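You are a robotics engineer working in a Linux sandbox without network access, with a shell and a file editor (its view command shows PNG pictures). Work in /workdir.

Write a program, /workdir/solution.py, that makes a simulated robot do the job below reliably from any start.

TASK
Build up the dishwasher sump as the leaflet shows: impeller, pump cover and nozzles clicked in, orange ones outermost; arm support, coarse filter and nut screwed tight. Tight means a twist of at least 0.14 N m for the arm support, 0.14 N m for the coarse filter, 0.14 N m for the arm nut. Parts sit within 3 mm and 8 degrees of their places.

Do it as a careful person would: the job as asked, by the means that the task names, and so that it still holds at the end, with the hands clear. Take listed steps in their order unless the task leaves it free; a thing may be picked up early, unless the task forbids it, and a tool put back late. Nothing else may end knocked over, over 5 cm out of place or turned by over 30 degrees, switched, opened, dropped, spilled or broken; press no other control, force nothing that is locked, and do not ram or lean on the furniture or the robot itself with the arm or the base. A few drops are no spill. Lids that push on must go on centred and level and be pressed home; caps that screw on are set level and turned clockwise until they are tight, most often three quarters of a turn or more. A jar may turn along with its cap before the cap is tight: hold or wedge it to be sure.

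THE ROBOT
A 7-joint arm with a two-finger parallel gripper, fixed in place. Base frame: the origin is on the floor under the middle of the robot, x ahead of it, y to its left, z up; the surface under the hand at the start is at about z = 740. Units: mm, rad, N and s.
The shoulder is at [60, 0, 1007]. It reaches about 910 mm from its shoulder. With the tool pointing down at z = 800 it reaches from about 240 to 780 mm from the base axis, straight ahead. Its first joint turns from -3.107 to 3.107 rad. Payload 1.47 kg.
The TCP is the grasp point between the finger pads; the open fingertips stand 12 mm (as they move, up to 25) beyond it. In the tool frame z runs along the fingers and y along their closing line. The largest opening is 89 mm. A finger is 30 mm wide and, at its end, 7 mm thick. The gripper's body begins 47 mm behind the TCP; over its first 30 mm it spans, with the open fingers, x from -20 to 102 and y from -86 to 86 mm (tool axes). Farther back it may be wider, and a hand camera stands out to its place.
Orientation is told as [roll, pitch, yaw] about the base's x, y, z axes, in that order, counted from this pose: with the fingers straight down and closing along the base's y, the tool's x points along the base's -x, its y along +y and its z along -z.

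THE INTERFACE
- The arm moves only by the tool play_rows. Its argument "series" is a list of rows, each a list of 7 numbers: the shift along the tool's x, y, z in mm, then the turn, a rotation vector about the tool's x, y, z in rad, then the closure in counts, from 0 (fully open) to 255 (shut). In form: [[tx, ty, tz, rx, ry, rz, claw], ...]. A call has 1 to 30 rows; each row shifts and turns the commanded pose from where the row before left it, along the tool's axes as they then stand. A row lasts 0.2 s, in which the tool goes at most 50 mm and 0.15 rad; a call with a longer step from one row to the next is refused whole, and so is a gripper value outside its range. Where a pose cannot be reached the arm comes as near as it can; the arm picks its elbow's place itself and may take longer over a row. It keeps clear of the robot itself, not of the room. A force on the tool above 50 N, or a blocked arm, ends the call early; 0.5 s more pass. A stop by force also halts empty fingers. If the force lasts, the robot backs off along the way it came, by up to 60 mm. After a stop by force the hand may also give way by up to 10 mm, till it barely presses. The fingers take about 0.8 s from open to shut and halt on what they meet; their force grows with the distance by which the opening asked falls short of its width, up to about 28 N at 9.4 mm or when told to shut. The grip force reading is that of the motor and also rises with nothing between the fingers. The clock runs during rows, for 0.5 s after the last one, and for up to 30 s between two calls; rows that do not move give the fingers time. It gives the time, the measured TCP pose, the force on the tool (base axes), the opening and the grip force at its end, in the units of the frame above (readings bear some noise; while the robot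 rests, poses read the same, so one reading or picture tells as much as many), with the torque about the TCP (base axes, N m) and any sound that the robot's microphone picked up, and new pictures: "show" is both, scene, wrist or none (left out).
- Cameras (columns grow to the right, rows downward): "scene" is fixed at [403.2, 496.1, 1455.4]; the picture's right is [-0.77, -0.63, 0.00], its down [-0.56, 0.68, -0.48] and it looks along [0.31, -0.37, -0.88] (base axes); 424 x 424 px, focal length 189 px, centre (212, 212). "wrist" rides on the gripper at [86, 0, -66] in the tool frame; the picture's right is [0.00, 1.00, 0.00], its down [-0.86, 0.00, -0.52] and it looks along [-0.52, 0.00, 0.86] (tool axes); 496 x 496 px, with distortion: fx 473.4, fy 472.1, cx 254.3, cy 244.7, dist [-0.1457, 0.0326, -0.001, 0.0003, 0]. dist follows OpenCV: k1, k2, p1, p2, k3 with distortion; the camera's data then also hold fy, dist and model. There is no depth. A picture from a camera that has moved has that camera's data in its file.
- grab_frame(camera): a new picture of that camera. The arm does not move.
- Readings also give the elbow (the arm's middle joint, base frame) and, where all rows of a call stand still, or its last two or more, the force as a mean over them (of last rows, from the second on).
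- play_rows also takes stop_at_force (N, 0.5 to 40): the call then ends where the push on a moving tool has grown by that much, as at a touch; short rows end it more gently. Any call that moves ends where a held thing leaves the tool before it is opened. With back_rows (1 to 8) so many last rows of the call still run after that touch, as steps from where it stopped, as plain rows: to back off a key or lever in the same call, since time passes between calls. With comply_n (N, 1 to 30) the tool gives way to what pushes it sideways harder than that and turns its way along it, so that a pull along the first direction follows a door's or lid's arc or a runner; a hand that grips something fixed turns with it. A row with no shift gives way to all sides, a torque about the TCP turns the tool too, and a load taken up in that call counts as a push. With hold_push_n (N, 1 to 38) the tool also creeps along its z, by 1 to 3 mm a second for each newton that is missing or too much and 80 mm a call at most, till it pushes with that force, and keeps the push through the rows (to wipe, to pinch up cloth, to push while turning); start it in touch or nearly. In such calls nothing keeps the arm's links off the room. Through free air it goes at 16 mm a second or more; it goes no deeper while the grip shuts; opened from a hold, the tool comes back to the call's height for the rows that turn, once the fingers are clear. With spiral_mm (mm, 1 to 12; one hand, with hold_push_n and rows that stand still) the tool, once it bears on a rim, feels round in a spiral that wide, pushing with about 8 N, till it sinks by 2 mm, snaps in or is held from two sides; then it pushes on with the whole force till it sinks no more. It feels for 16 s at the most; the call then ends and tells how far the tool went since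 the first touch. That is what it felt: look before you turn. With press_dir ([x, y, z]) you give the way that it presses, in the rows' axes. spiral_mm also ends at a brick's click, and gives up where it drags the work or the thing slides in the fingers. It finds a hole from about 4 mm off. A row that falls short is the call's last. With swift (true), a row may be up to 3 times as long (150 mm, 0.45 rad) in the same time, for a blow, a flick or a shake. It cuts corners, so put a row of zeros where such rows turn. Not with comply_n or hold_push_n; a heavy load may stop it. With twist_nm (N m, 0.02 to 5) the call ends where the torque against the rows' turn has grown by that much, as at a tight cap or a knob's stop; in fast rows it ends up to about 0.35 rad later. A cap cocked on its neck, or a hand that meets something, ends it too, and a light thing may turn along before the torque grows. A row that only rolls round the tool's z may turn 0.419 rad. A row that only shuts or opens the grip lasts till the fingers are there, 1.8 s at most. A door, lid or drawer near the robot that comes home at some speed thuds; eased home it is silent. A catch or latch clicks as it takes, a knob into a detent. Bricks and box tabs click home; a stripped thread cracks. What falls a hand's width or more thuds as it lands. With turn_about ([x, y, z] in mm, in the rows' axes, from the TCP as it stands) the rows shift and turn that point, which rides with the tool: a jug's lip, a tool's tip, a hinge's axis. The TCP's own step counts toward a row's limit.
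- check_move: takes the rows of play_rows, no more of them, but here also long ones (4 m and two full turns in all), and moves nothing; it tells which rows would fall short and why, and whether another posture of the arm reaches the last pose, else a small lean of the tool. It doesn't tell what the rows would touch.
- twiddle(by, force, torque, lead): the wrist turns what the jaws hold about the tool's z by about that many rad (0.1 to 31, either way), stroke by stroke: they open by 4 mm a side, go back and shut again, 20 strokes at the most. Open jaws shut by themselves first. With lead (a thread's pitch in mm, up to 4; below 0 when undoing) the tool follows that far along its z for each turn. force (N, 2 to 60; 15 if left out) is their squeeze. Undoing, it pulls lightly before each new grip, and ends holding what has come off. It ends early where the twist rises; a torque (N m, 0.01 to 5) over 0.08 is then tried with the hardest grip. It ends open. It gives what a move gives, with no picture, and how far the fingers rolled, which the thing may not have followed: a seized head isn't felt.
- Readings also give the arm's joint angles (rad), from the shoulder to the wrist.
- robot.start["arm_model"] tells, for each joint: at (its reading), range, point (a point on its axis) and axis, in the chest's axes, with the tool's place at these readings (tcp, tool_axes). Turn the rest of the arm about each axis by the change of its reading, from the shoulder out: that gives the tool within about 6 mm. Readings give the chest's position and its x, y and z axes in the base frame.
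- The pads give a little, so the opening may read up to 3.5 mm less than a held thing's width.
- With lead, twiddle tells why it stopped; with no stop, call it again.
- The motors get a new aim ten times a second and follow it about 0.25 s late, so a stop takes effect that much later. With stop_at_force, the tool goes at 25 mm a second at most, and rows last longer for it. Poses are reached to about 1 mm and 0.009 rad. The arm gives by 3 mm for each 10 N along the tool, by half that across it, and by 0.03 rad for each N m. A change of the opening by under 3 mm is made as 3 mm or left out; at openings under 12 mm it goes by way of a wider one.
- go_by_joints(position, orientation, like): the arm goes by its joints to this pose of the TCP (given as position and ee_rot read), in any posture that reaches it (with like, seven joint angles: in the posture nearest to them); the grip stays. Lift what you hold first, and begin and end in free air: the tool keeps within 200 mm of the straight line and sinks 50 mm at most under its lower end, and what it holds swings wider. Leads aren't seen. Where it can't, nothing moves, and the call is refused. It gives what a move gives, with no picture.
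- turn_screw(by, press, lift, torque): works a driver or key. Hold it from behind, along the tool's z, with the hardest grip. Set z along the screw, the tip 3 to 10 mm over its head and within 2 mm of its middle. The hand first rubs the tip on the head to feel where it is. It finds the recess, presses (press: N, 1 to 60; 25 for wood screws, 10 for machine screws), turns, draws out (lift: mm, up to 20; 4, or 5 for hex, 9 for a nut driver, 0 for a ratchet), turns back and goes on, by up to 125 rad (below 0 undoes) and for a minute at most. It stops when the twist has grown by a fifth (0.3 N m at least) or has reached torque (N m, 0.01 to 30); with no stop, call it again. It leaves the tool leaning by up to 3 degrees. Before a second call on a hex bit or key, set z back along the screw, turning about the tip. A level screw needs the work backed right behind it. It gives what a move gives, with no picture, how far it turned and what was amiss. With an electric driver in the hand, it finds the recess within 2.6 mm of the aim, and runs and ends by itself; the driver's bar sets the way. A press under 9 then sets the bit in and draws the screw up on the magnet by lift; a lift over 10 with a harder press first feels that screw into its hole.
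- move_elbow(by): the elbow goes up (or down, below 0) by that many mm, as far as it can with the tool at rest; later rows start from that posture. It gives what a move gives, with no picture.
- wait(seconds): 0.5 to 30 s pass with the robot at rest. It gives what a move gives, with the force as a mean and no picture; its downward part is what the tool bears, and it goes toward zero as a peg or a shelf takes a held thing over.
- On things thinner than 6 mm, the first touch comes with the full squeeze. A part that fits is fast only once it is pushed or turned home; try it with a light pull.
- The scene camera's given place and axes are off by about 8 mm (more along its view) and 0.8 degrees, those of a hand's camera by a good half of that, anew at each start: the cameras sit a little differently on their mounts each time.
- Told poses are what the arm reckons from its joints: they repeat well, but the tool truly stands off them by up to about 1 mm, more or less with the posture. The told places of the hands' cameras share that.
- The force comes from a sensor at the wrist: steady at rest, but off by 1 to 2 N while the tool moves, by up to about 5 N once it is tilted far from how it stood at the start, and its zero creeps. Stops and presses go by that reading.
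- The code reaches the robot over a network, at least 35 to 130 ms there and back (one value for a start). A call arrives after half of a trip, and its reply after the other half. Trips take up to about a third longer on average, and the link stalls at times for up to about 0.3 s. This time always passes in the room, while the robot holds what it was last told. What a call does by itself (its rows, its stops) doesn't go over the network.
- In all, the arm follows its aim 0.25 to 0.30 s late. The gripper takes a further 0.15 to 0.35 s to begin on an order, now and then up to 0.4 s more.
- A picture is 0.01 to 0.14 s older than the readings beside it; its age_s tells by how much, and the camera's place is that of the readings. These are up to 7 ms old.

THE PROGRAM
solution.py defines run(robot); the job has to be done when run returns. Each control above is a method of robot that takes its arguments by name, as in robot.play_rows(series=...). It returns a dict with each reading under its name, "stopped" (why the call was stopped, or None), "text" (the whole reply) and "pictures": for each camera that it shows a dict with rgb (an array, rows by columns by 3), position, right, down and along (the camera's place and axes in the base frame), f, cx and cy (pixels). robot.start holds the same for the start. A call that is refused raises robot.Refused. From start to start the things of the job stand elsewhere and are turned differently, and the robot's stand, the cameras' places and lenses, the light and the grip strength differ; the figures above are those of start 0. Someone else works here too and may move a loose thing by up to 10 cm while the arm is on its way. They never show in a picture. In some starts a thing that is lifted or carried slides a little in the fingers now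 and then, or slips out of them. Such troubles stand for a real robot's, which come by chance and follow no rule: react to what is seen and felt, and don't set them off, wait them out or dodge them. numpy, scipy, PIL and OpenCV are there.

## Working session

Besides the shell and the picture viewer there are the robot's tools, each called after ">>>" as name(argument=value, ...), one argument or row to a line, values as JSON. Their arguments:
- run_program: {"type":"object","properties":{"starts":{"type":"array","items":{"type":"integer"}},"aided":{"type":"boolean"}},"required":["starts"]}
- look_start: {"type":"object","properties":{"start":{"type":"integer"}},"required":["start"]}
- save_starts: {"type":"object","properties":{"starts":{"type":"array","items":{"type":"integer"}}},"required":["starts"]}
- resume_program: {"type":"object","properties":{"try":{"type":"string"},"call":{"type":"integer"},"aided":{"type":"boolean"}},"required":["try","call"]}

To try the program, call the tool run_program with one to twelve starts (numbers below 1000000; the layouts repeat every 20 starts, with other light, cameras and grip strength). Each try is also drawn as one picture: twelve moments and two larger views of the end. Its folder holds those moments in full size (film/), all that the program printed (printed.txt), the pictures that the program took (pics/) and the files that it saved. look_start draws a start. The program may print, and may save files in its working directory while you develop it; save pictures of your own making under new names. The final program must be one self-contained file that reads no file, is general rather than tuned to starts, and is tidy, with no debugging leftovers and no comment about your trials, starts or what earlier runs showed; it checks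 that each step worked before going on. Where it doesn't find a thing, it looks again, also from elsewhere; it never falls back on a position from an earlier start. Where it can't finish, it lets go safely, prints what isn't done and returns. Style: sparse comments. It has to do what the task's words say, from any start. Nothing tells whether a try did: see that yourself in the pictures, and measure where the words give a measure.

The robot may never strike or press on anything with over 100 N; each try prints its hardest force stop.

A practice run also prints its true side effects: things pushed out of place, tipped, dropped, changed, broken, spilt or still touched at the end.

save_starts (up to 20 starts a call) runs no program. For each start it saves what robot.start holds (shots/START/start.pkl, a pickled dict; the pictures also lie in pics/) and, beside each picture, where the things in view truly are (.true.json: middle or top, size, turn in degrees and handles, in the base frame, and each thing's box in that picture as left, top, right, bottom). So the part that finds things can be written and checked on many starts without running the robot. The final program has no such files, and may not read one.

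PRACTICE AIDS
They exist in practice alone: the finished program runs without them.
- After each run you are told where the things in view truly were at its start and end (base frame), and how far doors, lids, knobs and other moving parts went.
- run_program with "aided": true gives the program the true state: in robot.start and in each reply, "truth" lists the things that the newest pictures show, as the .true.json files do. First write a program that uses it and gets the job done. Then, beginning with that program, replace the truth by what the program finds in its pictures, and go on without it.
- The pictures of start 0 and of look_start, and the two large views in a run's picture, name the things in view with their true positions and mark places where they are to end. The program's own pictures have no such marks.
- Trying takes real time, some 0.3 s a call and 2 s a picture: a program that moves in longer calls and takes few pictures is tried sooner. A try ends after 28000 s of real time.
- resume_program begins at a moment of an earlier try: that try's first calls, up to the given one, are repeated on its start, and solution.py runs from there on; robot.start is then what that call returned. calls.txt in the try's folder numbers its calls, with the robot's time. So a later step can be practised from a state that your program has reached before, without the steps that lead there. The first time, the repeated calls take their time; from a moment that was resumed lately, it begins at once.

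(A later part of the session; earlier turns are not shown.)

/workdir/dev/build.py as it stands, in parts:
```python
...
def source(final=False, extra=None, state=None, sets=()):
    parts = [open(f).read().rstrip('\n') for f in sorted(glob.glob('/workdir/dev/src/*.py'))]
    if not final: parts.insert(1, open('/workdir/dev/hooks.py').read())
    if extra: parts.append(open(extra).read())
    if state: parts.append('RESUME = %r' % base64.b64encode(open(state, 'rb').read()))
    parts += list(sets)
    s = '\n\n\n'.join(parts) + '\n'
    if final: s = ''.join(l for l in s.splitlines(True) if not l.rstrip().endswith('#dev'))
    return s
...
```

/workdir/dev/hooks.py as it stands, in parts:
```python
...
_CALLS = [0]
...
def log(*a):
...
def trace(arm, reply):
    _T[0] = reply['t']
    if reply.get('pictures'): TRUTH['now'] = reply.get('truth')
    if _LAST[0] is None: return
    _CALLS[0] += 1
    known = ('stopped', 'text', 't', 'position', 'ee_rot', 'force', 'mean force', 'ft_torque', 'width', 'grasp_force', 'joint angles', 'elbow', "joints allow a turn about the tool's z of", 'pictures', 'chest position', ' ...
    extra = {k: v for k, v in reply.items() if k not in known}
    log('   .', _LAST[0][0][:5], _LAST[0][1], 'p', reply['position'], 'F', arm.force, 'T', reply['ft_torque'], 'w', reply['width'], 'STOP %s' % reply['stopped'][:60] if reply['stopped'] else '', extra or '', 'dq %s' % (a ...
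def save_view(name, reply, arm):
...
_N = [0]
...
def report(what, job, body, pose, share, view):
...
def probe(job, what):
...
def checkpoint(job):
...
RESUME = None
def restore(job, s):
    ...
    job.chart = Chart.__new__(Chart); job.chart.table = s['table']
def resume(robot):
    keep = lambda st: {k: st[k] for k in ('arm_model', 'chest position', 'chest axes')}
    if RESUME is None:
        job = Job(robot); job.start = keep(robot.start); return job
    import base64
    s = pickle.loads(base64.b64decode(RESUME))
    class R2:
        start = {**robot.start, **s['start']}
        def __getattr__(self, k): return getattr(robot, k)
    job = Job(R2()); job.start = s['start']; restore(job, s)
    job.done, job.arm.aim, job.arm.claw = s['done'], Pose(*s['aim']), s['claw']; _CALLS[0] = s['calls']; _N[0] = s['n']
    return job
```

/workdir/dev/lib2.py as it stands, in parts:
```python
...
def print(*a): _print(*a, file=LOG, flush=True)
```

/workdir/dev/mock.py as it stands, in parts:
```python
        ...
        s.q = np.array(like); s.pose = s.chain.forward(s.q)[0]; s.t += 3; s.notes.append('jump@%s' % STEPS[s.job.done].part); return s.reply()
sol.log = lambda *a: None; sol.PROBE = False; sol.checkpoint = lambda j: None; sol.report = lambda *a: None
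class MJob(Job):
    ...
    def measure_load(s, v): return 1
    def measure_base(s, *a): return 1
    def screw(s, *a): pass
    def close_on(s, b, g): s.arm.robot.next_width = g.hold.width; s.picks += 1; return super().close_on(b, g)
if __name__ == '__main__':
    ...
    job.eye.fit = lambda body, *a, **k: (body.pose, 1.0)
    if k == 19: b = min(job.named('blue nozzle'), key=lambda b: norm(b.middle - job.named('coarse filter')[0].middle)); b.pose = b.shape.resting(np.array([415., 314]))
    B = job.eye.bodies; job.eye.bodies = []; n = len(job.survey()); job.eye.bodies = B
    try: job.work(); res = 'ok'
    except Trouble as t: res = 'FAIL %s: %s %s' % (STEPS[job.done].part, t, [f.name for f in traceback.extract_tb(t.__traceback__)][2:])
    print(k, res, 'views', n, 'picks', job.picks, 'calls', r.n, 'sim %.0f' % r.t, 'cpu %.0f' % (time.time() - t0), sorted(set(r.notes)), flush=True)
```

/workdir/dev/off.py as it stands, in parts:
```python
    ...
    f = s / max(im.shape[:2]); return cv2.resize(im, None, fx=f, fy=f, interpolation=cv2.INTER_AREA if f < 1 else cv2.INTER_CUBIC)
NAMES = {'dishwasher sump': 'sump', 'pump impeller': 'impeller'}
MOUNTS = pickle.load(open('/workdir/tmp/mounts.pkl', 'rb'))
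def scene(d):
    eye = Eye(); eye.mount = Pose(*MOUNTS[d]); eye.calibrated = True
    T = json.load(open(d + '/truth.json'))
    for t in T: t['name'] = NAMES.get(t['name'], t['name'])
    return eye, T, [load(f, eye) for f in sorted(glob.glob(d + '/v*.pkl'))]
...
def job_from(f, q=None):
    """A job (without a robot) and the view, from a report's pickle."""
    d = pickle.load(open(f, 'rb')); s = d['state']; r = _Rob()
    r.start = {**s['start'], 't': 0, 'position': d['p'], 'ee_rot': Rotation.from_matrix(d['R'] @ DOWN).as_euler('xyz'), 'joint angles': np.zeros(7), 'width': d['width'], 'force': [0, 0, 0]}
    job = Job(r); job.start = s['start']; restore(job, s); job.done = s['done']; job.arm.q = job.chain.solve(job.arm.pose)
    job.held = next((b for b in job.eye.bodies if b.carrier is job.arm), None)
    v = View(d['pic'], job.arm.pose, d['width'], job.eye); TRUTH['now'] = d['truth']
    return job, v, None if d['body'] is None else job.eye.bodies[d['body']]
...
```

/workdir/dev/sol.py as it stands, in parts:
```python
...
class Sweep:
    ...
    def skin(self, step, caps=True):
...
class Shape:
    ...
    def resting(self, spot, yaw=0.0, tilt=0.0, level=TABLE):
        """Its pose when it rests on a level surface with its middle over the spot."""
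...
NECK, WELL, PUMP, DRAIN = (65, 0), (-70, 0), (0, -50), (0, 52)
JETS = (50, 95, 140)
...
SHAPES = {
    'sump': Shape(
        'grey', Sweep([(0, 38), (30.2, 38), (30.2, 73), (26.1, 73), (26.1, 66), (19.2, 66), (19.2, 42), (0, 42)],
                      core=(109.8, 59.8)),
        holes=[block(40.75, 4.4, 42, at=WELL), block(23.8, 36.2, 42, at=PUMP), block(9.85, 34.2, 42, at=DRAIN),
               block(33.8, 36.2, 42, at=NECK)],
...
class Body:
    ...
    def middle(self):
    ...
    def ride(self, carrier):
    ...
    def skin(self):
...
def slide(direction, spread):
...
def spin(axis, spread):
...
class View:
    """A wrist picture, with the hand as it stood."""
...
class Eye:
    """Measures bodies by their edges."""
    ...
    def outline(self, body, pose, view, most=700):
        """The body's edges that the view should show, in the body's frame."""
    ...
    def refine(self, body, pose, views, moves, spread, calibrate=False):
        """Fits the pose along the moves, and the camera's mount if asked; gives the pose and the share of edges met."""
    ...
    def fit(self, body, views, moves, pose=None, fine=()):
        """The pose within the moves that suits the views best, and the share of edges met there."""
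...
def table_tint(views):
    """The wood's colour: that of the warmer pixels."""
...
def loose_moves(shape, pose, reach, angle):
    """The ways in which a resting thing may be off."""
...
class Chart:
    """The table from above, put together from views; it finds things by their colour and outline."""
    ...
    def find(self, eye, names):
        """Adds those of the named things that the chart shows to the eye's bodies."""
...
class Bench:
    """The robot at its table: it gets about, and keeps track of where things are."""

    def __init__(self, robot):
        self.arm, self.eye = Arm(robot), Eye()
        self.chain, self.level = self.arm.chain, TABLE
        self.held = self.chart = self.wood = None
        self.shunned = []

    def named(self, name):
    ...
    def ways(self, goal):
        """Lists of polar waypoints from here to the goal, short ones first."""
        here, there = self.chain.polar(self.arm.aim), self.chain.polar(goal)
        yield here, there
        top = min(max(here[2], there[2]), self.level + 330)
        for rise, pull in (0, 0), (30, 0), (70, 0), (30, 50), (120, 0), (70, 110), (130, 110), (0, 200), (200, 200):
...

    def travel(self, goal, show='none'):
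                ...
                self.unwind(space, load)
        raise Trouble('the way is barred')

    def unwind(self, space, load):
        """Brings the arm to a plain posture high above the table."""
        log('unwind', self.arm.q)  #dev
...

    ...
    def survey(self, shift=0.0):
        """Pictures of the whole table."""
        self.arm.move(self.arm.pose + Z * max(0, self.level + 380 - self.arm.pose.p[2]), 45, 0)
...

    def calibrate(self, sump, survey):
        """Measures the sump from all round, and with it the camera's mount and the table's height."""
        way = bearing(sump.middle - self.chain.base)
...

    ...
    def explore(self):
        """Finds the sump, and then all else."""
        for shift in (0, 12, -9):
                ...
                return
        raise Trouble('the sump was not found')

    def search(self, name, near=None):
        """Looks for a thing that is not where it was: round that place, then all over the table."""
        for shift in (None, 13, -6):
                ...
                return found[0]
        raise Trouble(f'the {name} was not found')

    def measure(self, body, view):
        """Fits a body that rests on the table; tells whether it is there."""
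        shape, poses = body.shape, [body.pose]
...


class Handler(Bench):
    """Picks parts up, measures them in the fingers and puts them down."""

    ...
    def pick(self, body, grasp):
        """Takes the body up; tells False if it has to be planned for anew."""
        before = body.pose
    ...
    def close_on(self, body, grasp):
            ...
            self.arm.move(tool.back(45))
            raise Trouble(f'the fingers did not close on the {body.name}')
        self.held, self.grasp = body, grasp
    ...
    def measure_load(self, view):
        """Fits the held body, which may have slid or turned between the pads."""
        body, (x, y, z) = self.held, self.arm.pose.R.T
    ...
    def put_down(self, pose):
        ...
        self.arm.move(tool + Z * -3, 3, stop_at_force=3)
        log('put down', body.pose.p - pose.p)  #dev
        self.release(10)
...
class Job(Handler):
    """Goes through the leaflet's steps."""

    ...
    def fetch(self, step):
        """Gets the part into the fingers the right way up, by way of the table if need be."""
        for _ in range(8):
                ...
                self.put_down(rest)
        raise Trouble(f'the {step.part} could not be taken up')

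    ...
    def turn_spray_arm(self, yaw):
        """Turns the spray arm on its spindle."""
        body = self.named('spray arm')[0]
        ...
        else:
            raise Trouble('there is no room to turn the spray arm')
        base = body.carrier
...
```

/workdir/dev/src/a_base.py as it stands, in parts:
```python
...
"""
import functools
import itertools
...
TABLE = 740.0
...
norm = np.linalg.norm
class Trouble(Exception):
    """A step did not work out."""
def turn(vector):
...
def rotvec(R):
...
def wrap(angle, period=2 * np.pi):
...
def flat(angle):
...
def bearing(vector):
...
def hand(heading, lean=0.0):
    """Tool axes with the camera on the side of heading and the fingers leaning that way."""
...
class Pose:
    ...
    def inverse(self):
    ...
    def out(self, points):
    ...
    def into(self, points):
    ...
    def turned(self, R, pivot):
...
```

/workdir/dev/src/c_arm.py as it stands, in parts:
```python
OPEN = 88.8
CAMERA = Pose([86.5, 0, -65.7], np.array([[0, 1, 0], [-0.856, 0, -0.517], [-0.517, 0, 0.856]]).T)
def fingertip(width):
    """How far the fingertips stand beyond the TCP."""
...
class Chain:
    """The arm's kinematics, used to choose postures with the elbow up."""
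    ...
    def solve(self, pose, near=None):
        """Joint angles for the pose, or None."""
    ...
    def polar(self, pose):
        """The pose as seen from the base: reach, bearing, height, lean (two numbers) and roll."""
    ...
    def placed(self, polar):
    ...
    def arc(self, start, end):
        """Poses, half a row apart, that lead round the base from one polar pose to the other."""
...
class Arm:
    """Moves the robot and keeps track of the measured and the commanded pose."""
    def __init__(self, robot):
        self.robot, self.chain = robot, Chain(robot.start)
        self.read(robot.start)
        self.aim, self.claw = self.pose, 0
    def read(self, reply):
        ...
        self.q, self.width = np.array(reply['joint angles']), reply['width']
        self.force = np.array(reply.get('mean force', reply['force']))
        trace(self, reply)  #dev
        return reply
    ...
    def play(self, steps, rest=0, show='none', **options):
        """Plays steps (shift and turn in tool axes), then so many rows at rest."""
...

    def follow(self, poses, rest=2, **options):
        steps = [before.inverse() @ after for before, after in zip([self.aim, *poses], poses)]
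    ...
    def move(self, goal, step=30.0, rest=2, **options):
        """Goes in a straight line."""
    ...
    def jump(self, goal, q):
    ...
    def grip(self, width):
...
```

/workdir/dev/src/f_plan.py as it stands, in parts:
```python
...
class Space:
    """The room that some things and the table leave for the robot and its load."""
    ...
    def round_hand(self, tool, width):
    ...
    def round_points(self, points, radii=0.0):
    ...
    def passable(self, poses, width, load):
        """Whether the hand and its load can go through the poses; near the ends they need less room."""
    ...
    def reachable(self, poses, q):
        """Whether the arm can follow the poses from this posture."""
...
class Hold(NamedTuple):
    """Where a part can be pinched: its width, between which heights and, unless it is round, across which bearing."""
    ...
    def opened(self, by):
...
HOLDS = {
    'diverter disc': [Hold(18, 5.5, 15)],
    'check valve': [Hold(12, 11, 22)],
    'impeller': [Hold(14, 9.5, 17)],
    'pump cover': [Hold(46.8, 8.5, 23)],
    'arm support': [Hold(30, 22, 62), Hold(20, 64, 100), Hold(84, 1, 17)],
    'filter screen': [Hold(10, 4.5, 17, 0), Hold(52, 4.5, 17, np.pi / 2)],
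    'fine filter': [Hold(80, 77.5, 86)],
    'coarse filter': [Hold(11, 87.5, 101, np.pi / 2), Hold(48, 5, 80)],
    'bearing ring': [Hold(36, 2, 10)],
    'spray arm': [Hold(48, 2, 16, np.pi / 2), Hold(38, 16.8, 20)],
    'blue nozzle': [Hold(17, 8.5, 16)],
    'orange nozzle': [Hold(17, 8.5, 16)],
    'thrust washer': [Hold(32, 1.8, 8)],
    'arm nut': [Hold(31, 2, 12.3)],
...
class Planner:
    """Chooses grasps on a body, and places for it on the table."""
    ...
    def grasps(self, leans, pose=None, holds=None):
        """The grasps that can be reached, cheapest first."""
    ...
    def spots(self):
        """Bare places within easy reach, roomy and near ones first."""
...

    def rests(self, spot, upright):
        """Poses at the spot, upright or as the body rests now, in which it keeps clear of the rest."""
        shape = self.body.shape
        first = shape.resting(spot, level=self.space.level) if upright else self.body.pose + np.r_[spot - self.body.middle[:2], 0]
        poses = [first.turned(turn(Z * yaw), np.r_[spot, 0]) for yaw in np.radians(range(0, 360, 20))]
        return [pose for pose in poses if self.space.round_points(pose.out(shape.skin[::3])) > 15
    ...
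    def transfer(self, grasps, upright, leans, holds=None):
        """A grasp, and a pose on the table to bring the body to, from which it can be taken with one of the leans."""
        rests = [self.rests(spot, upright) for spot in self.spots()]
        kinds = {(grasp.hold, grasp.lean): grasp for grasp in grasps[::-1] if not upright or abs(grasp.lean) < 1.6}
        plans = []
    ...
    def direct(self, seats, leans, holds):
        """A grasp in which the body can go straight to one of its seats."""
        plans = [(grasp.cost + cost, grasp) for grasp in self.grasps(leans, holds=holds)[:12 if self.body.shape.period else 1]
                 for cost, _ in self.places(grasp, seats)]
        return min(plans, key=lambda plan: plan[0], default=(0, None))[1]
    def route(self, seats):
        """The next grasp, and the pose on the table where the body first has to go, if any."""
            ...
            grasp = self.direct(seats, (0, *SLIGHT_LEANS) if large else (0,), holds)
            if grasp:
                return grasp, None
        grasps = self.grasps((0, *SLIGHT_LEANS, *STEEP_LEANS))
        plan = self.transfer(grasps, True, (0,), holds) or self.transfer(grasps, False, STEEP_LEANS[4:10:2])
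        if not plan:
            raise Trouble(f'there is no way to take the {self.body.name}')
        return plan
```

```bash
cd /workdir/dev; cp -r src src_v1; python3 - <<'EOF'
p='src/c_arm.py'; s=open(p).read()
s=s.replace("""        self.robot, self.chain = robot, Chain(robot.start)
        self.read(robot.start)""","""        self.robot, self.chain, self.heard = robot, Chain(robot.start), ''
        self.read(robot.start)""")
s=s.replace("""        self.force = np.array(reply.get('mean force', reply['force']))
""","""        self.twist, self.heard = reply['ft_torque'][2], self.heard + str(reply.get('heard', ''))
        self.force = np.array(reply.get('mean force', reply['force']))  #dev
""")
open(p,'w').write(s)

p='src/f_plan.py'; s=open(p).read()
s=s.replace("'blue nozzle': [Hold(17, 8.5, 16)]","'blue nozzle': [Hold(17, 9.5, 16)]").replace("'orange nozzle': [Hold(17, 8.5, 16)]","'orange nozzle': [Hold(17, 9.5, 16)]")
s=s.replace("""            if grasp:
                return grasp, None
        grasps""","""            if grasp:
                return grasp, None
        elif self.body.shape.radius < 16:
            grasp = self.direct(seats, tuple(np.radians([90, -90, 80, -80])), holds)
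            if grasp:
                return grasp, None
        grasps""")
s=s.replace("""        plans = [(grasp.cost + cost, grasp) for grasp in self.grasps(leans, holds=holds)[:12 if self.body.shape.period else 1]
                 for cost, _ in self.places(grasp, seats)]""","""        grasps = self.grasps(leans, holds=holds)[:12 if self.body.shape.period or len(leans) > 1 else 1]
        plans = [(grasp.cost + cost, grasp) for grasp in grasps for cost, _ in self.places(grasp, seats)]""")
open(p,'w').write(s)

p='hooks.py'; s=open(p).read()
s=s[:s.index('def resume(robot):')]+'''_KEEP = ('arm_model', 'chest position', 'chest axes')
def _state():
    import base64
    return pickle.loads(base64.b64decode(RESUME))
def patched(robot):
    if RESUME is None: return robot
    class R2:
        start = {**robot.start, **_state()['start']}
        def __getattr__(self, k): return getattr(robot, k)
    return R2()
def resume(job):
    job.start = {k: job.arm.robot.start[k] for k in _KEEP}
    if RESUME is None: return
    s = _state(); restore(job, s); job.explore = lambda: None
    job.done, job.arm.aim, job.arm.claw = s['done'], Pose(*s['aim']), s['claw']; _CALLS[0] = s['calls']; _N[0] = s['n']
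def seated(job, body):
    view = job.look()
    if body.carrier.name == 'spray arm': job.fit_spray_arm(view)
    report('seated', job, body, *job.eye.fit(body, [view], [slide(Z, 1.5), slide(X, 1), slide(Y, 1)]), view)
'''
s=s.replace("""'p', reply['position'], 'F', arm.force,""","""'p', reply['position'], 'F', arm.force.round(1),""")
s=s.replace("""reply['stopped'][:60] if reply['stopped'] else '', extra or ''""","""reply['stopped'][8:(45 if 'as was asked' in reply['stopped'] else 160)] if reply['stopped'] else '', {k: v for k, v in extra.items() if not k.startswith('stopped')} or ''""")
open(p,'w').write(s)
EOF
sed -i "s/'force': \[0, 0, 0\]}/'force': [0, 0, 0], 'ft_torque': [0, 0, 0]}/" off.py
cat > src/g_work.py <<'EOF'
THINGS = [name for name in SHAPES if not name.endswith(' nozzle')] + ['blue nozzle'] * 4 + ['orange nozzle'] * 2


class Barred(Trouble):
    """There is no free way to a pose."""


class Bench:
    """The robot at its table: it gets about, and keeps track of where things are."""

    def __init__(self, robot):
        self.arm, self.eye = Arm(robot), Eye()
        self.chain, self.level = self.arm.chain, TABLE
        self.held = self.chart = self.wood = None
        self.shunned, self.last_seen = [], {}

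    def named(self, name):
        return [body for body in self.eye.bodies if body.name == name]

    def forget(self, body):
        self.eye.bodies.remove(body)
        self.last_seen[body.name] = body.middle

    def space(self, *without):
        return Space([body for body in self.eye.bodies if body not in (self.held, *without)], self.chain, self.level)

    def planner(self, body):
        return Planner(body, self.space(body), self.chart, self.shunned)

    def look(self, reply=None):
        if not (reply and reply.get('pictures')):
            reply = self.arm.play([], 1, show='wrist')
        return View(reply['pictures']['wrist'], self.arm.pose, self.arm.width, self.eye)

    def ways(self, goal):
        """Lists of polar waypoints from here to the goal, short ones first."""
        here, there = self.chain.polar(self.arm.aim), self.chain.polar(goal)
        yield here, there
        top = min(max(here[2], there[2]), self.level + 330)
        for rise, pull in (0, 0), (30, 0), (70, 0), (30, 50), (120, 0), (70, 110), (130, 110), (0, 200), (200, 200):
            up, over = (np.r_[end[0] + np.clip(470 - end[0], -pull, pull), end[1], top + rise, end[3:]] for end in (here, there))
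            yield from ((here, over, there), (here, up, there), (here, up, over, there))
            if pull > 100:
                yield here, up, up * [1, 1, 1, 0, 0, 1], over * [1, 1, 1, 0, 0, 1], over, there

    def travel(self, *goals):
        """Takes the tool to the first of the goals that a free way leads to; gives its number and the view from there."""
        load = self.held and self.held.local.out(self.held.shape.skin[::4])
        space = self.space()
        goals = [(i, goal) for i, goal in enumerate(goals) if self.chain.solve(goal) is not None]
        for attempt in range(2 * bool(goals)):
            if attempt:
                self.unwind(space, load)
            for i, goal, way in ((i, goal, way) for i, goal in goals for way in self.ways(goal)):
                legs = [self.chain.arc(a, b) for a, b in zip(way, way[1:]) if np.abs(a - b).max() > 1e-6]
                poses = [self.arm.aim] + sum(legs, [])
                if space.passable(poses, self.arm.width, load) and space.reachable(poses[2::2], self.arm.q):
                    log('way', len(way), way[1][2], self.arm.q)  #dev
                    reply = self.check(self.arm.follow(sum((leg[1::2] + leg[-1:] for leg in legs), []), 1, show='wrist'))
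                    if norm(self.arm.pose.p - goal.p) < 6 and norm(rotvec(self.arm.pose.R.T @ goal.R)) < 0.04:
                        log('landed', self.arm.pose.p - self.arm.aim.p)  #dev
                        self.arm.settle()
                        return i, self.look(reply)
                    break
        raise Barred('the way is barred')

    def unwind(self, space, load):
        """Brings the arm to a plain posture high above the table."""
        log('unwind', self.arm.q)  #dev
        here = self.chain.polar(self.arm.pose)
        for rise, pull in (250, 200), (180, 100), (100, 0):
            up = np.r_[here[0] + np.clip(470 - here[0], -pull, pull), here[1], min(here[2] + rise, self.level + 380), here[3:]]
            poses = [self.arm.aim] + self.chain.arc(here, up)
            if space.passable(poses, self.arm.width, load):
                self.check(self.arm.follow(poses[2::2]))
                break
        plain = self.chain.placed(np.r_[470, here[1], self.level + 340, 0, 0, np.clip(here[5], -2, 2)])
        if self.arm.pose.p[2] > self.level + 230:
            self.check(self.arm.jump(plain, self.chain.solve(plain)))

    @staticmethod
    def check(reply):
        if reply['stopped']:
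            raise Trouble(f'a move was {reply["stopped"]}')
        return reply

    def views_from(self, choices):
        """A view for each list of poses that holds one within reach."""
        views = []
        for poses in choices:
            with contextlib.suppress(Barred):
                views.append(self.travel(*poses)[1])
        return views

    def over(self, reach, angle, height, lean):
        """The tool's pose for a picture from above a spot on the table."""
        R = hand(angle, lean)
        return Pose(self.chain.base + reach * flat(angle) + Z * (self.level + height) - R @ CAMERA.p, R)

    def survey(self, shift=0.0):
        """Pictures of the whole table."""
        rings = (430, 0.35, range(100, -60, -38)), (690, 0.543, range(-56, 110, 26))
        return self.views_from([self.over(reach, np.radians(angle + shift), 490, lean)]
                               for reach, lean, angles in rings for angle in angles)

    def look_round(self, spot):
        """Pictures of the table round a spot, which the fingers leave free."""
        reach, angle = self.chain.polar(Pose(spot))[:2]
        return self.views_from([self.over(far, angle + aside / far, height, np.clip(0.45 + np.arctan((reach - far) / height), 0, 0.9))
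                                for height, far in ((380, np.clip(reach, 400, 700)), (420, np.clip(reach, 480, 620)))]
                               for aside in (-45, 45))

    def calibrate(self, sump, survey):
        """Measures the sump from all round, and with it the camera's mount and the table's height."""
        way = bearing(sump.middle - self.chain.base)
        spot = self.chain.base + flat(way) * min(norm((sump.middle - self.chain.base)[:2]), 590) + Z * self.level
        views = self.views_from([Pose(spot + Z * height, hand(way + angle))] for height, angles in
                                ((290, (0,)), (250, (-1.6, 1.6)), (160, (2.4, 0.8, -0.8, -2.4))) for angle in angles)
        if len(views) < 4:
            return
        moves = np.array([slide(X, 25), slide(Y, 25), spin(Z, 0.15)])
        pose, _ = self.eye.fit(sump, views[:1], moves, fine=[slide(Z, 15)])
        pose, _ = self.eye.refine(sump, pose + Z * (self.level - pose.p[2]), views[:3], moves, 14, True)
        pose, _ = self.eye.refine(sump, pose, views, moves, 5, True)
        views += [view for view in survey if len(self.eye.outline(sump, pose, view)) > 200]
        sump.pose, share = self.eye.refine(sump, pose, views, np.array([*moves, slide(Z, 3)]), 3, True)
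        log('calibrated', sump.pose.p, sump.pose.yaw, share, self.eye.mount.p, rotvec(self.eye.mount.R) * 200)  #dev
        if share > 0.45:
            self.level, self.eye.calibrated = sump.pose.p[2], True

    def missing(self):
        names = list(THINGS)
        for body in self.eye.bodies:
            names.remove(body.name)
        return names

    def explore(self):
        """Finds the sump, and then all else."""
        self.arm.move(self.arm.pose + Z * max(0, self.level + 380 - self.arm.pose.p[2]), 45, 0)
        for shift in (0, 12, -9):
            self.eye.bodies, self.eye.mount = [], Pose()
            views = self.survey(shift)
            self.wood = table_tint(views)
            self.chart = Chart(views, self.wood, self.level)
            self.chart.find(self.eye, ['sump', 'leaflet'])
            for sump in self.named('sump'):
                self.calibrate(sump, views)
            if self.eye.calibrated:
                self.eye.bodies = self.named('sump')
                self.chart = Chart(views, self.wood, self.level)
                self.chart.find(self.eye, self.missing())
                log('missing', self.missing())  #dev
                return
        raise Trouble('the sump was not found')

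    def search(self, name):
        """Looks for a thing that is not where it was: round that place, then all over the table."""
        near = self.last_seen.pop(name, None)
        for shift in (None, 13, -6)[near is None:]:
            views = self.look_round(near) if shift is None else self.survey(shift)
            found = views and Chart(views, self.wood, self.level, self.chart.table).find(self.eye, [name])
            log('search', name, shift, near, found and found[0].middle)  #dev
            if found:
                return found[0]
        raise Trouble(f'the {name} was not found')

    def measure(self, body, view):
        """Fits a body that rests on the table; tells whether it is there."""
        shape, poses = body.shape, [body.pose]
        if shape.radius < 16:
            poses += [shape.resting(body.middle, yaw, tilt, self.level) for tilt in shape.tilts
                      for yaw in np.arange(0, 6.2 if tilt else 0.1, np.pi / 4)]
        fits = [self.eye.fit(body, [view], loose_moves(shape, pose, 7, min(12 / shape.radius, 0.45)), pose) for pose in poses]
        pose, share = max(fits, key=lambda fit: fit[1])
        if shape.period and shape.radius < 70:
            pose, share = self.eye.fit(body, [view], [spin(pose.axis, shape.period / 2)], pose, loose_moves(shape, pose, 3, 0.1))
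        report('measure', self, body, pose, share, view)  #dev
        if share > 0.3:
            body.pose = pose
        return share > 0.3


class Handler(Bench):
    """Picks parts up, measures them in the fingers and puts them down."""

    @staticmethod
    def hover_distance(body, grasp):
        depth = fingertip(grasp.opening) - grasp.tool.into(body.shape.skin)[:, 2].min()
        return np.clip(depth + 16, 45, 80)

    def pick(self, body, grasp):
        """Takes the body up; tells False if it has to be planned for anew."""
        before = self.origin = body.pose
        tool = before @ grasp.tool
        self.arm.grip(grasp.opening)
        self.shunned.append(tool)
        if not self.measure(body, self.travel(tool.back(self.hover_distance(body, grasp)))[1]):
            self.forget(body)
            return False
        if norm(body.pose.out(grasp.tool.p) - tool.p) > 5 or norm(rotvec(before.R.T @ body.pose.R)) > 0.12:
            self.shunned.pop()
            return False
        self.close_on(body, grasp)
        self.shunned.pop()
        probe(self, 'closed')  #dev
        self.check(self.arm.move(self.arm.pose + Z * 40, 15, 0))
        return True

    def close_on(self, body, grasp):
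        tool, distance = body.pose @ grasp.tool, self.hover_distance(body, grasp)
        self.arm.move(tool.back(distance - 14), rest=0)
        blocked = self.arm.move(tool, 10, stop_at_force=9)['stopped']
        if not blocked:
            self.arm.grip(0)
        if blocked or abs(self.arm.width + 0.5 - grasp.hold.width) > 3.5:
            self.arm.grip(grasp.opening)
            self.arm.move(tool.back(distance))
            raise Trouble(f'the fingers did not close on the {body.name}')
        self.held, self.grasp = body, grasp
        body.ride(self.arm)
        body.local = body.local + -body.local.out(Z * grasp.hold.high)[1] * Y

    def measure_load(self, view):
        """Fits the held body, which may have slid or turned between the pads."""
        body, (x, y, z) = self.held, self.arm.pose.R.T
        fine = [slide(y, 1)] + [spin(body.pose.axis, 0.03)] * bool(body.shape.period)
        still = self.eye.fit(body, [view], [slide(x, 2)], fine=fine)
        slid = self.eye.fit(body, [view], [slide(x, 7), slide(z, 9), spin(y, 0.2)], fine=fine)
        report('still', self, body, *still, view)  #dev
        report('slid', self, body, *slid, view)  #dev
        body.pose, share = slid if slid[1] > 1.2 * still[1] + 0.06 else still
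        return share

    def release(self, by=8):
        body, self.held = self.held, None
        body.ride(None)
        self.arm.grip(self.grasp.hold.opened(by))
        self.arm.move(self.arm.pose.back(self.hover_distance(body, self.grasp)), 15, 0)

    def put_down(self, *poses):
        """Sets the held body on the table in the first of the poses that it can be brought to."""
        body = self.held
        i, view = self.travel(*((pose + Z * 35) @ body.local.inverse() for pose in poses))
        self.measure_load(view)
        tool = poses[i] @ body.local.inverse()
        self.check(self.arm.move(tool + Z * 12, rest=0))
        self.arm.move(tool + Z * -5, 3, stop_at_force=3)
        log('put down', body.pose.p - poses[i].p)  #dev
        self.release(10)
        body.pose = poses[i]

    def holding(self):
        """Whether the fingers still hold their load; a lost one will be looked for."""
        if self.held:
            self.arm.play([], 3)
            if self.arm.width < self.grasp.hold.width - 5:
                self.held.ride(None)
                self.forget(self.held)
                log('LOST', self.held.name, self.held.middle)  #dev
                self.held = None
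        return bool(self.held)

    def set_aside(self):
        """Empties the hand: what it holds goes back where it came from, or to another bare place."""
        if self.holding():
            body = self.held
            self.arm.move(self.arm.pose + Z * np.clip(self.level + 170 - body.pose.p[2], 0, 110), 12, 0)
            planner = self.planner(body)
            rests = [pose for spot in planner.spots()[:3] for _, pose in planner.places(self.grasp, planner.rests(spot, self.origin))[:1]]
            self.put_down(*rests, self.origin)
EOF
python3 - <<'EOF'
p='/workdir/dev/src/f_plan.py'; s=open(p).read()
s=s.replace('''    def rests(self, spot, upright):
        """Poses at the spot, upright or as the body rests now, in which it keeps clear of the rest."""
        shape = self.body.shape
        first = shape.resting(spot, level=self.space.level) if upright else self.body.pose + np.r_[spot - self.body.middle[:2], 0]
''','''    def rests(self, spot, like):
        """Poses at the spot, tilted like the given one, in which the body keeps clear of the rest."""
        shape = self.body.shape
        first = like + np.r_[spot - like.out(shape.middle)[:2], 0]
''')
s=s.replace("""        rests = [self.rests(spot, upright) for spot in self.spots()]
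""","""        rests = [self.rests(spot, Pose(Z * self.space.level) if upright else self.body.pose) for spot in self.spots()]
""")
open(p,'w').write(s)
p='/workdir/dev/src/a_base.py'; s=open(p).read()
s=s.replace("import functools","import contextlib\nimport functools"); open(p,'w').write(s)
p='/workdir/dev/src/c_arm.py'; s=open(p).read()
s=s.replace("""    def follow(self, poses""",'''    def settle(self):
        """At rest in free air the tool stands at its commanded pose, which a push may have shifted."""
        if norm(self.aim.p - self.pose.p) > 1.6 or norm(rotvec(self.aim.R.T @ self.pose.R)) > 0.015:
            self.aim = self.pose

    def follow(self, poses''')
open(p,'w').write(s)
EOF
cat > src/h_job.py <<'EOF'
class Step(NamedTuple):
    """A part, its seat on its base, how far it goes in, how it is made fast, and how far above its seat that begins."""
    part: str
    seat: tuple
    travel: float
    fixing: str = 'rest'
    catch: float = 0.0
    base: str = 'sump'


STEPS = [
    Step('diverter disc', (*NECK, 36.2), 14),
    Step('check valve', (*DRAIN, 34.2), 8),
    Step('impeller', (*PUMP, 36.2), 11, 'click', 1.1),
    Step('pump cover', (*PUMP, 36.2), 18, 'click', 1.1),
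    Step('arm support', (*NECK, 42.8), 11, 'screw', 6),
    Step('filter screen', (0, 0, 66), 91),
    Step('fine filter', (*WELL, 4.4), 76),
    Step('coarse filter', (*WELL, 8), 83, 'screw', 4),
    Step('bearing ring', (*NECK, 106), 51),
    Step('spray arm', (*NECK, 116), 41),
    *(Step('orange nozzle' if jet == JETS[-1] else 'blue nozzle', (side * jet, 0, 9), 7, 'click', 3, 'spray arm')
      for side in (-1, 1) for jet in JETS),
    Step('thrust washer', (*NECK, 136), 21),
    Step('arm nut', (*NECK, 145), 12, 'screw', 6),
]
TIGHT = 0.25


class Job(Handler):
    """Goes through the leaflet's steps."""

    def __init__(self, robot):
        super().__init__(robot)
        self.done = 0

    @property
    def sump(self):
        return self.named('sump')[0]

    def seats(self, step):
        period = SHAPES[step.part].period if step.fixing != 'screw' else 0
        place = self.named(step.base)[0].pose.out(np.array(step.seat, float))
        return [Pose(place, turn(Z * (self.sump.pose.yaw + angle))) for angle in np.arange(0, 6.2, period or np.pi / 12)]

    def loose_part(self, name):
        parts = [body for body in self.named(name) if body.carrier is None]
        return min(parts, key=lambda body: norm(body.middle - self.arm.pose.p)) if parts else self.search(name)

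    def fetch(self, step):
        """Gets the part into the fingers the right way up, by way of the table if need be."""
        for _ in range(6):
            body = self.search(step.part) if step.part in self.last_seen else self.loose_part(step.part)
            grasp, rest = self.planner(body).route(self.seats(step))
            log('route', body.name, body.middle, grasp.hold, np.degrees(grasp.lean), grasp.cost, rest and rest.p)  #dev
            if self.pick(body, grasp):
                if rest is None:
                    return body
                self.put_down(rest)
        raise Trouble(f'the {step.part} could not be taken up')

    def fit_sump(self, view):
        """Measures the sump, which may have crept; tells whether it is there."""
        sump = self.sump
        if len(self.eye.outline(sump, sump.pose, view)) < 60:
            log('sump hidden')  #dev
            return True
        for reach in (4, 14):
            pose, share = self.eye.fit(sump, [view], [slide(X, reach), slide(Y, reach), spin(Z, reach / 120)])
            report('base', self, sump, pose, share, view)  #dev
            if share > 0.45:
                sump.pose = pose
                return True
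        return False

    def find_sump(self):
        """Finds the sump after it was moved; what is mounted in it goes along."""
        sump = self.sump
        mounted = [body for body in self.eye.bodies if body.carrier not in (None, self.arm)]
        self.eye.bodies = [body for body in self.eye.bodies if body not in mounted]
        self.forget(sump)
        try:
            found = self.search('sump')
            self.eye.bodies.remove(found)
            sump.pose = found.pose
        finally:
            self.eye.bodies += [sump, *mounted]

    def fit_spray_arm(self, view):
        """Measures how the spray arm has turned and tipped on its spindle."""
        body = self.named('spray arm')[0]
        for angle in (0.12, 0.6):
            pose, share = self.eye.fit(body, [view], [spin(Z, angle), spin(body.pose.R[:, 1], 0.03)],
                                       fine=[slide(X, 0.7), slide(Y, 0.7), slide(Z, 0.7)])
            report('base', self, body, pose, share, view)  #dev
            if share > 0.35:
                body.pose = pose
                return
        raise Trouble('the spray arm is not where it should be')

    def bring(self, body, step):
        """Takes the held part over its seat and measures both; gives the seat."""
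        base = self.named(step.base)[0]
        for _ in range(3):
            places = self.planner(body).places(self.grasp, self.seats(step), 0.5 * (step.fixing == 'screw'))
            seats = [seat for _, seat in places[:4]]
            i, view = self.travel(*((seat + Z * (step.travel + 25)) @ body.local.inverse() for seat in seats))
            local = base.pose.inverse() @ seats[i]
            self.measure_load(view)
            if self.fit_sump(view):
                if step.base == 'spray arm':
                    self.fit_spray_arm(view)
                return base.pose @ local
            self.find_sump()
        raise Trouble('the sump is not where it should be')

    def lower(self, body, goal, step):
        """Lets the part down until it bears at the goal; it feels for the opening if it lands on a rim."""
        tool = goal @ body.local.inverse()
        self.check(self.arm.move(tool + Z * (step.travel - step.catch + 6), 10, 0))
        for attempt in range(3):
            if attempt:
                self.arm.play([], 5, hold_push_n=9, spiral_mm=4, press_dir=(-Z @ self.arm.pose.R).tolist())
                tool = self.arm.pose + Z * min(goal.p[2] - body.pose.p[2], 0)
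            touched = self.arm.move(tool + Z * (-14 if step.base == 'spray arm' else -5), 4, stop_at_force=4)['stopped']
            log('contact', body.pose.p - goal.p)  #dev
            if not touched or not self.holding():
                break
            if body.pose.p[2] < goal.p[2] + 1.6 or self.slid_to(body, goal):
                return
        raise Trouble(f'the {body.name} did not go in')

    def slid_to(self, body, goal):
        """Whether the part, having slid in the fingers, is at the goal although the hand is not."""
        view, moves = self.look(), [slide(X, 1.2), slide(Y, 1.2)]
        here = self.eye.fit(body, [view], moves)
        there = self.eye.fit(body, [view], moves, goal)
        report('here', self, body, *here, view)  #dev
        report('there', self, body, *there, view)  #dev
        if there[1] > max(here[1] + 0.1, 0.4):
            body.pose = there[0]
            return True
        return False

    def press(self, body):
        """Pushes the part until it snaps in; the push leans inward, as the arm gives outward."""
        way = 0.13 * flat(bearing(self.chain.base - self.arm.pose.p)) - Z
        for force in (7, 11, 15, 20, 26):
            if 'snap' in self.arm.heard:
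                return
            self.arm.move(self.arm.pose + 28 * way, 1.2, 0, stop_at_force=force)
        self.arm.play([], 5, hold_push_n=25, spiral_mm=4, press_dir=(-Z @ self.arm.pose.R).tolist())
        if 'snap' not in self.arm.heard:
            raise Trouble(f'the {body.name} did not click in')

    def wind(self, axis, angle, step, **options):
        """Turns clockwise round an upright axis and down along a thread, with a light push."""
        start = self.arm.aim + Z * (self.arm.pose.p[2] - self.arm.aim.p[2] - 1.8)
        angles = np.linspace(0, angle, int(angle / step) + 2)[1:]
        return self.arm.follow([start.turned(turn(-Z * a), axis) + Z * (-0.4 * a) for a in angles], 0, **options)

    def screw(self, body, seat):
        """Turns the part, stroke by stroke, until it is tight."""
        self.arm.play([], 2)
        slack = self.arm.twist
        for _ in range(40):
            if self.arm.q[6] > 2.3:
                self.regrip(body, seat)
            stopped = self.wind(seat.p, min(2.4 - self.arm.q[6], 2.3), 0.08, twist_nm=0.12)['stopped']
            log('screw', self.arm.q[6], body.pose.p - seat.p, self.arm.twist - slack)  #dev
            for _ in range(14 if stopped or self.arm.twist > slack + 0.1 else 0):
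                self.wind(seat.p, 0.04, 0.04)
                log('tighten', self.arm.q[6], body.pose.p - seat.p, self.arm.twist - slack)  #dev
                if self.arm.twist > slack + TIGHT:
                    return
        raise Trouble(f'the {body.name} did not get tight')

    def regrip(self, body, seat):
        """Lets go of the part, turns back and takes it again."""
        tool, keyed = self.arm.pose, bool(body.shape.period)
        back = np.pi if keyed else 4.3
        body.ride(None)
        self.arm.grip(self.grasp.hold.opened(46 if keyed else 10))
        self.arm.move(tool, rest=0)
        self.arm.play(np.tile([0, 0, 0, 0, 0, -back / 12], (12, 1)), 1)
        self.arm.settle()
        self.arm.move(tool.turned(turn(Z * back), seat.p), rest=1)
        self.arm.grip(0)
        body.ride(self.arm)

    def insert(self, body, step):
        base = self.named(step.base)[0]
        seat = self.bring(body, step)
        self.arm.heard = ''
        self.lower(body, seat + Z * step.catch, step)
        if step.fixing == 'click':
            self.press(body)
        if step.fixing == 'screw':
            self.screw(body, seat)
            seat = seat.turned(turn(Z * (body.pose.yaw - seat.yaw)), seat.p)
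        log('in', body.pose.p - seat.p)  #dev
        self.release()
        body.pose = seat
        body.ride(base)
        seated(self, body)  #dev

    def turn_spray_arm(self, yaw):
        """Turns the spray arm on its spindle."""
        body = self.named('spray arm')[0]
        space = self.space(body, *(other for other in self.eye.bodies if other.carrier is body))
        angle = wrap(yaw - body.pose.yaw)
        for grasp, by in itertools.product(self.planner(body).grasps((0,)), (angle, angle - np.sign(angle) * 2 * np.pi)):
            tool = body.pose @ grasp.tool
            poses = [tool.turned(turn(Z * a), body.pose.p) for a in np.linspace(0, by, 28)]
            tips = np.vstack([pose.out(grasp.tool.into(np.outer([-156, 156], X) + 25 * Z)) for pose in poses])
            if (space.reachable(poses, self.chain.solve(tool)) and space.round_points(tips) > 12
                    and min(space.round_hand(pose, grasp.opening) for pose in poses) > 2):
                break
        else:
            raise Trouble('there is no room to turn the spray arm')
        self.arm.grip(grasp.opening)
        view = self.travel(tool.back(self.hover_distance(body, grasp)))[1]
        self.fit_sump(view)
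        self.fit_spray_arm(view)
        self.close_on(body, grasp)
        by += wrap(yaw - body.pose.yaw - by)
        self.arm.follow([self.arm.aim.turned(turn(Z * a), body.pose.p) for a in np.linspace(0, by, int(abs(by) / 0.1) + 2)[1:]])
        self.release()
        body.ride(self.sump)

    def carry_out(self, step):
        if step.base == 'spray arm':
            yaw = self.sump.pose.yaw + np.pi * (step.seat[0] > 0)
            body = self.named('spray arm')[0]
            if not any(other.carrier is body for other in self.eye.bodies):
                body.pose = body.pose.turned(turn(Z * np.pi * round(wrap(yaw - body.pose.yaw) / np.pi)), body.middle)
            if abs(wrap(yaw - body.pose.yaw)) > 0.3:
                self.turn_spray_arm(yaw)
        self.insert(self.fetch(step), step)

    def finish(self):
        """Sets the spray arm along the sump, and takes the hand away."""
        body = self.named('spray arm')[0]
        self.arm.move(self.arm.pose + Z * 60, rest=0)
        self.fit_spray_arm(self.look())
        if abs(wrap(body.pose.yaw - self.sump.pose.yaw, np.pi)) > 0.06:
            self.turn_spray_arm(body.pose.yaw + wrap(self.sump.pose.yaw - body.pose.yaw, np.pi))
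        self.arm.move(self.arm.pose + Z * (self.level + 330 - self.arm.pose.p[2]))

    def persist(self, action, *arguments):
        """Tries an action several times, each time from an empty hand."""
        for tries_left in reversed(range(4)):
            try:
                self.set_aside()
                return action(*arguments)
            except Trouble as trouble:
                log('TROUBLE', trouble)  #dev
                if not tries_left:
                    raise

    def work(self):
        self.explore()
        while self.done < len(STEPS):
            checkpoint(self)  #dev
            self.persist(self.carry_out, STEPS[self.done])
            self.done += 1
        checkpoint(self)  #dev
        self.persist(self.finish)

    def give_up(self, trouble):
        with contextlib.suppress(Trouble):
            self.set_aside()
        self.arm.grip(OPEN)
        self.arm.move(self.arm.pose + Z * 80)
        print(f'Stopped, as {trouble}. Not done:', ', '.join(step.part for step in STEPS[self.done:]) or 'the last check')


def run(robot):
    robot = patched(robot)  #dev
    job = Job(robot)
    resume(job)  #dev
    try:
        job.work()
    except Trouble as trouble:
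        job.give_up(trouble)
EOF
python3 - <<'EOF'
p='/workdir/dev/mock.py'; s=open(p).read()
s=s.replace("""    def measure_base(s, *a): return 1
    def screw(s, *a): pass
""","""    def fit_sump(s, *a): return True
    def fit_spray_arm(s, *a): return True
    def screw(s, *a): pass
    def press(s, *a): pass
    def explore(s): pass
    def lower(s, body, goal, step): s.arm.move(goal @ body.local.inverse())
""").replace("sol.log = lambda *a: None;","sol.seated = lambda *a: None; NOTES = []; sol.log = lambda *a: NOTES.append(a) if a[0] in ('TROUBLE', 'route') else None;")
s=s.replace("job.eye.bodies = []; n =","job.eye.bodies = []; job.arm.move(job.arm.pose + Z * (1120 - job.arm.pose.p[2])); NOTES.clear(); n =").replace("sorted(set(r.notes)), flush","sorted(set(r.notes)), [str(a[1]) for a in NOTES if a[0] == 'TROUBLE'], [(a[1], round(a[4])) for a in NOTES if a[0] == 'route' and 'nozzle' in a[1] and a[4]], flush")
s=s.replace("    B = job.eye.bodies;","""    if k in (7, 9): b = min(job.named('blue nozzle'), key=lambda b: norm(b.middle[:2] - {7: (533, 450), 9: (235, 395)}[k])); b.pose = b.shape.resting(b.middle, np.radians({7: 95, 9: 0}[k]), np.pi / 2)
    B = job.eye.bodies;""")
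open(p,'w').write(s)
EOF
export OMP_NUM_THREADS=1 OPENBLAS_NUM_THREADS=1; (python3 mock.py 0 1 2 3 4 5 6 7 8 9 > ../tmp/a.txt 2>&1 &  python3 mock.py 10 11 12 13 14 15 16 17 18 19 > ../tmp/b.txt 2>&1; wait); cat ../tmp/a.txt ../tmp/b.txt
```

```text
0 ok views 12 picks 23 calls 255 sim 454 cpu 23 ['jump@coarse filter'] [] [('orange nozzle', 10)]
1 ok views 12 picks 22 calls 239 sim 441 cpu 17 [] [] []
2 ok views 12 picks 22 calls 240 sim 429 cpu 15 [] [] []
3 ok views 12 picks 23 calls 248 sim 434 cpu 19 [] [] [('blue nozzle', 20)]
4 ok views 12 picks 22 calls 240 sim 408 cpu 16 ['noik@arm nut'] [] []
5 ok views 12 picks 23 calls 249 sim 438 cpu 18 [] [] [('orange nozzle', -30)]
6 ok views 12 picks 22 calls 243 sim 435 cpu 17 [] [] []
7 FAIL blue nozzle: the blue nozzle could not be taken up ['persist', 'carry_out', 'fetch'] views 12 picks 39 calls 434 sim 609 cpu 79 [] ['the blue nozzle could not be taken up', 'the blue nozzle could not be taken up', 'the blue nozzle could not be taken up', 'the blue nozzle could not be taken up'] [('blue nozzle', 90), ('blue nozzle', 90), ('blue nozzle', 90), ('blue nozzle', 90), ('blue nozzle', 90), ('blue nozzle', 90), ('blue nozzle', 90), ('blue nozzle', 90), ('blue nozzle', 90), ('blue nozzle', 90), ('blue nozzle', 90), ('blue nozzle', 90), ('blue nozzle', 90), ('blue nozzle', 90), ('blue nozzle', 90), ('blue nozzle', 90), ('blue nozzle', 90), ('blue nozzle', 90), ('blue nozzle', 90), ('blue nozzle', 90), ('blue nozzle', 90), ('blue nozzle', 90), ('blue nozzle', 90), ('blue nozzle', 90)]
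8 ok views 12 picks 26 calls 285 sim 498 cpu 26 [] [] [('blue nozzle', 10), ('blue nozzle', 20)]
9 FAIL blue nozzle: the blue nozzle could not be taken up ['persist', 'carry_out', 'fetch'] views 12 picks 40 calls 440 sim 630 cpu 73 [] ['the blue nozzle could not be taken up', 'the blue nozzle could not be taken up', 'the blue nozzle could not be taken up', 'the blue nozzle could not be taken up'] [('blue nozzle', 70), ('blue nozzle', 90), ('blue nozzle', 90), ('blue nozzle', 90), ('blue nozzle', 90), ('blue nozzle', 90), ('blue nozzle', 90), ('blue nozzle', 90), ('blue nozzle', 90), ('blue nozzle', 90), ('blue nozzle', 90), ('blue nozzle', 90), ('blue nozzle', 90), ('blue nozzle', 90), ('blue nozzle', 90), ('blue nozzle', 90), ('blue nozzle', 90), ('blue nozzle', 90), ('blue nozzle', 90), ('blue nozzle', 90), ('blue nozzle', 90), ('blue nozzle', 90), ('blue nozzle', 90), ('blue nozzle', 90)]
10 ok views 12 picks 24 calls 262 sim 455 cpu 23 [] [] [('orange nozzle', 20)]
11 ok views 12 picks 24 calls 261 sim 457 cpu 20 [] [] [('blue nozzle', -30), ('blue nozzle', -20)]
12 ok views 12 picks 22 calls 240 sim 431 cpu 15 [] [] []
13 ok views 12 picks 25 calls 272 sim 472 cpu 26 [] [] [('orange nozzle', 20)]
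14 ok views 12 picks 24 calls 263 sim 448 cpu 24 ['jump@diverter disc', 'noik@arm support', 'noik@coarse filter', 'noik@diverter disc'] [] []
15 ok views 12 picks 25 calls 272 sim 463 cpu 27 [] [] [('blue nozzle', 20)]
16 FAIL arm support: the way is barred ['persist', 'carry_out', 'fetch', 'pick', 'travel'] views 12 picks 4 calls 66 sim 119 cpu 18 ['jump@arm support'] ['the way is barred', 'the way is barred', 'the way is barred', 'the way is barred'] []
17 ok views 12 picks 25 calls 272 sim 468 cpu 24 [] [] [('blue nozzle', -20), ('orange nozzle', -20)]
18 ok views 12 picks 24 calls 264 sim 476 cpu 26 [] [] [('blue nozzle', -20), ('blue nozzle', 10)]
19 ok views 12 picks 24 calls 263 sim 467 cpu 24 ['jump@diverter disc', 'noik@diverter disc'] [] [('blue nozzle', -20)]
```

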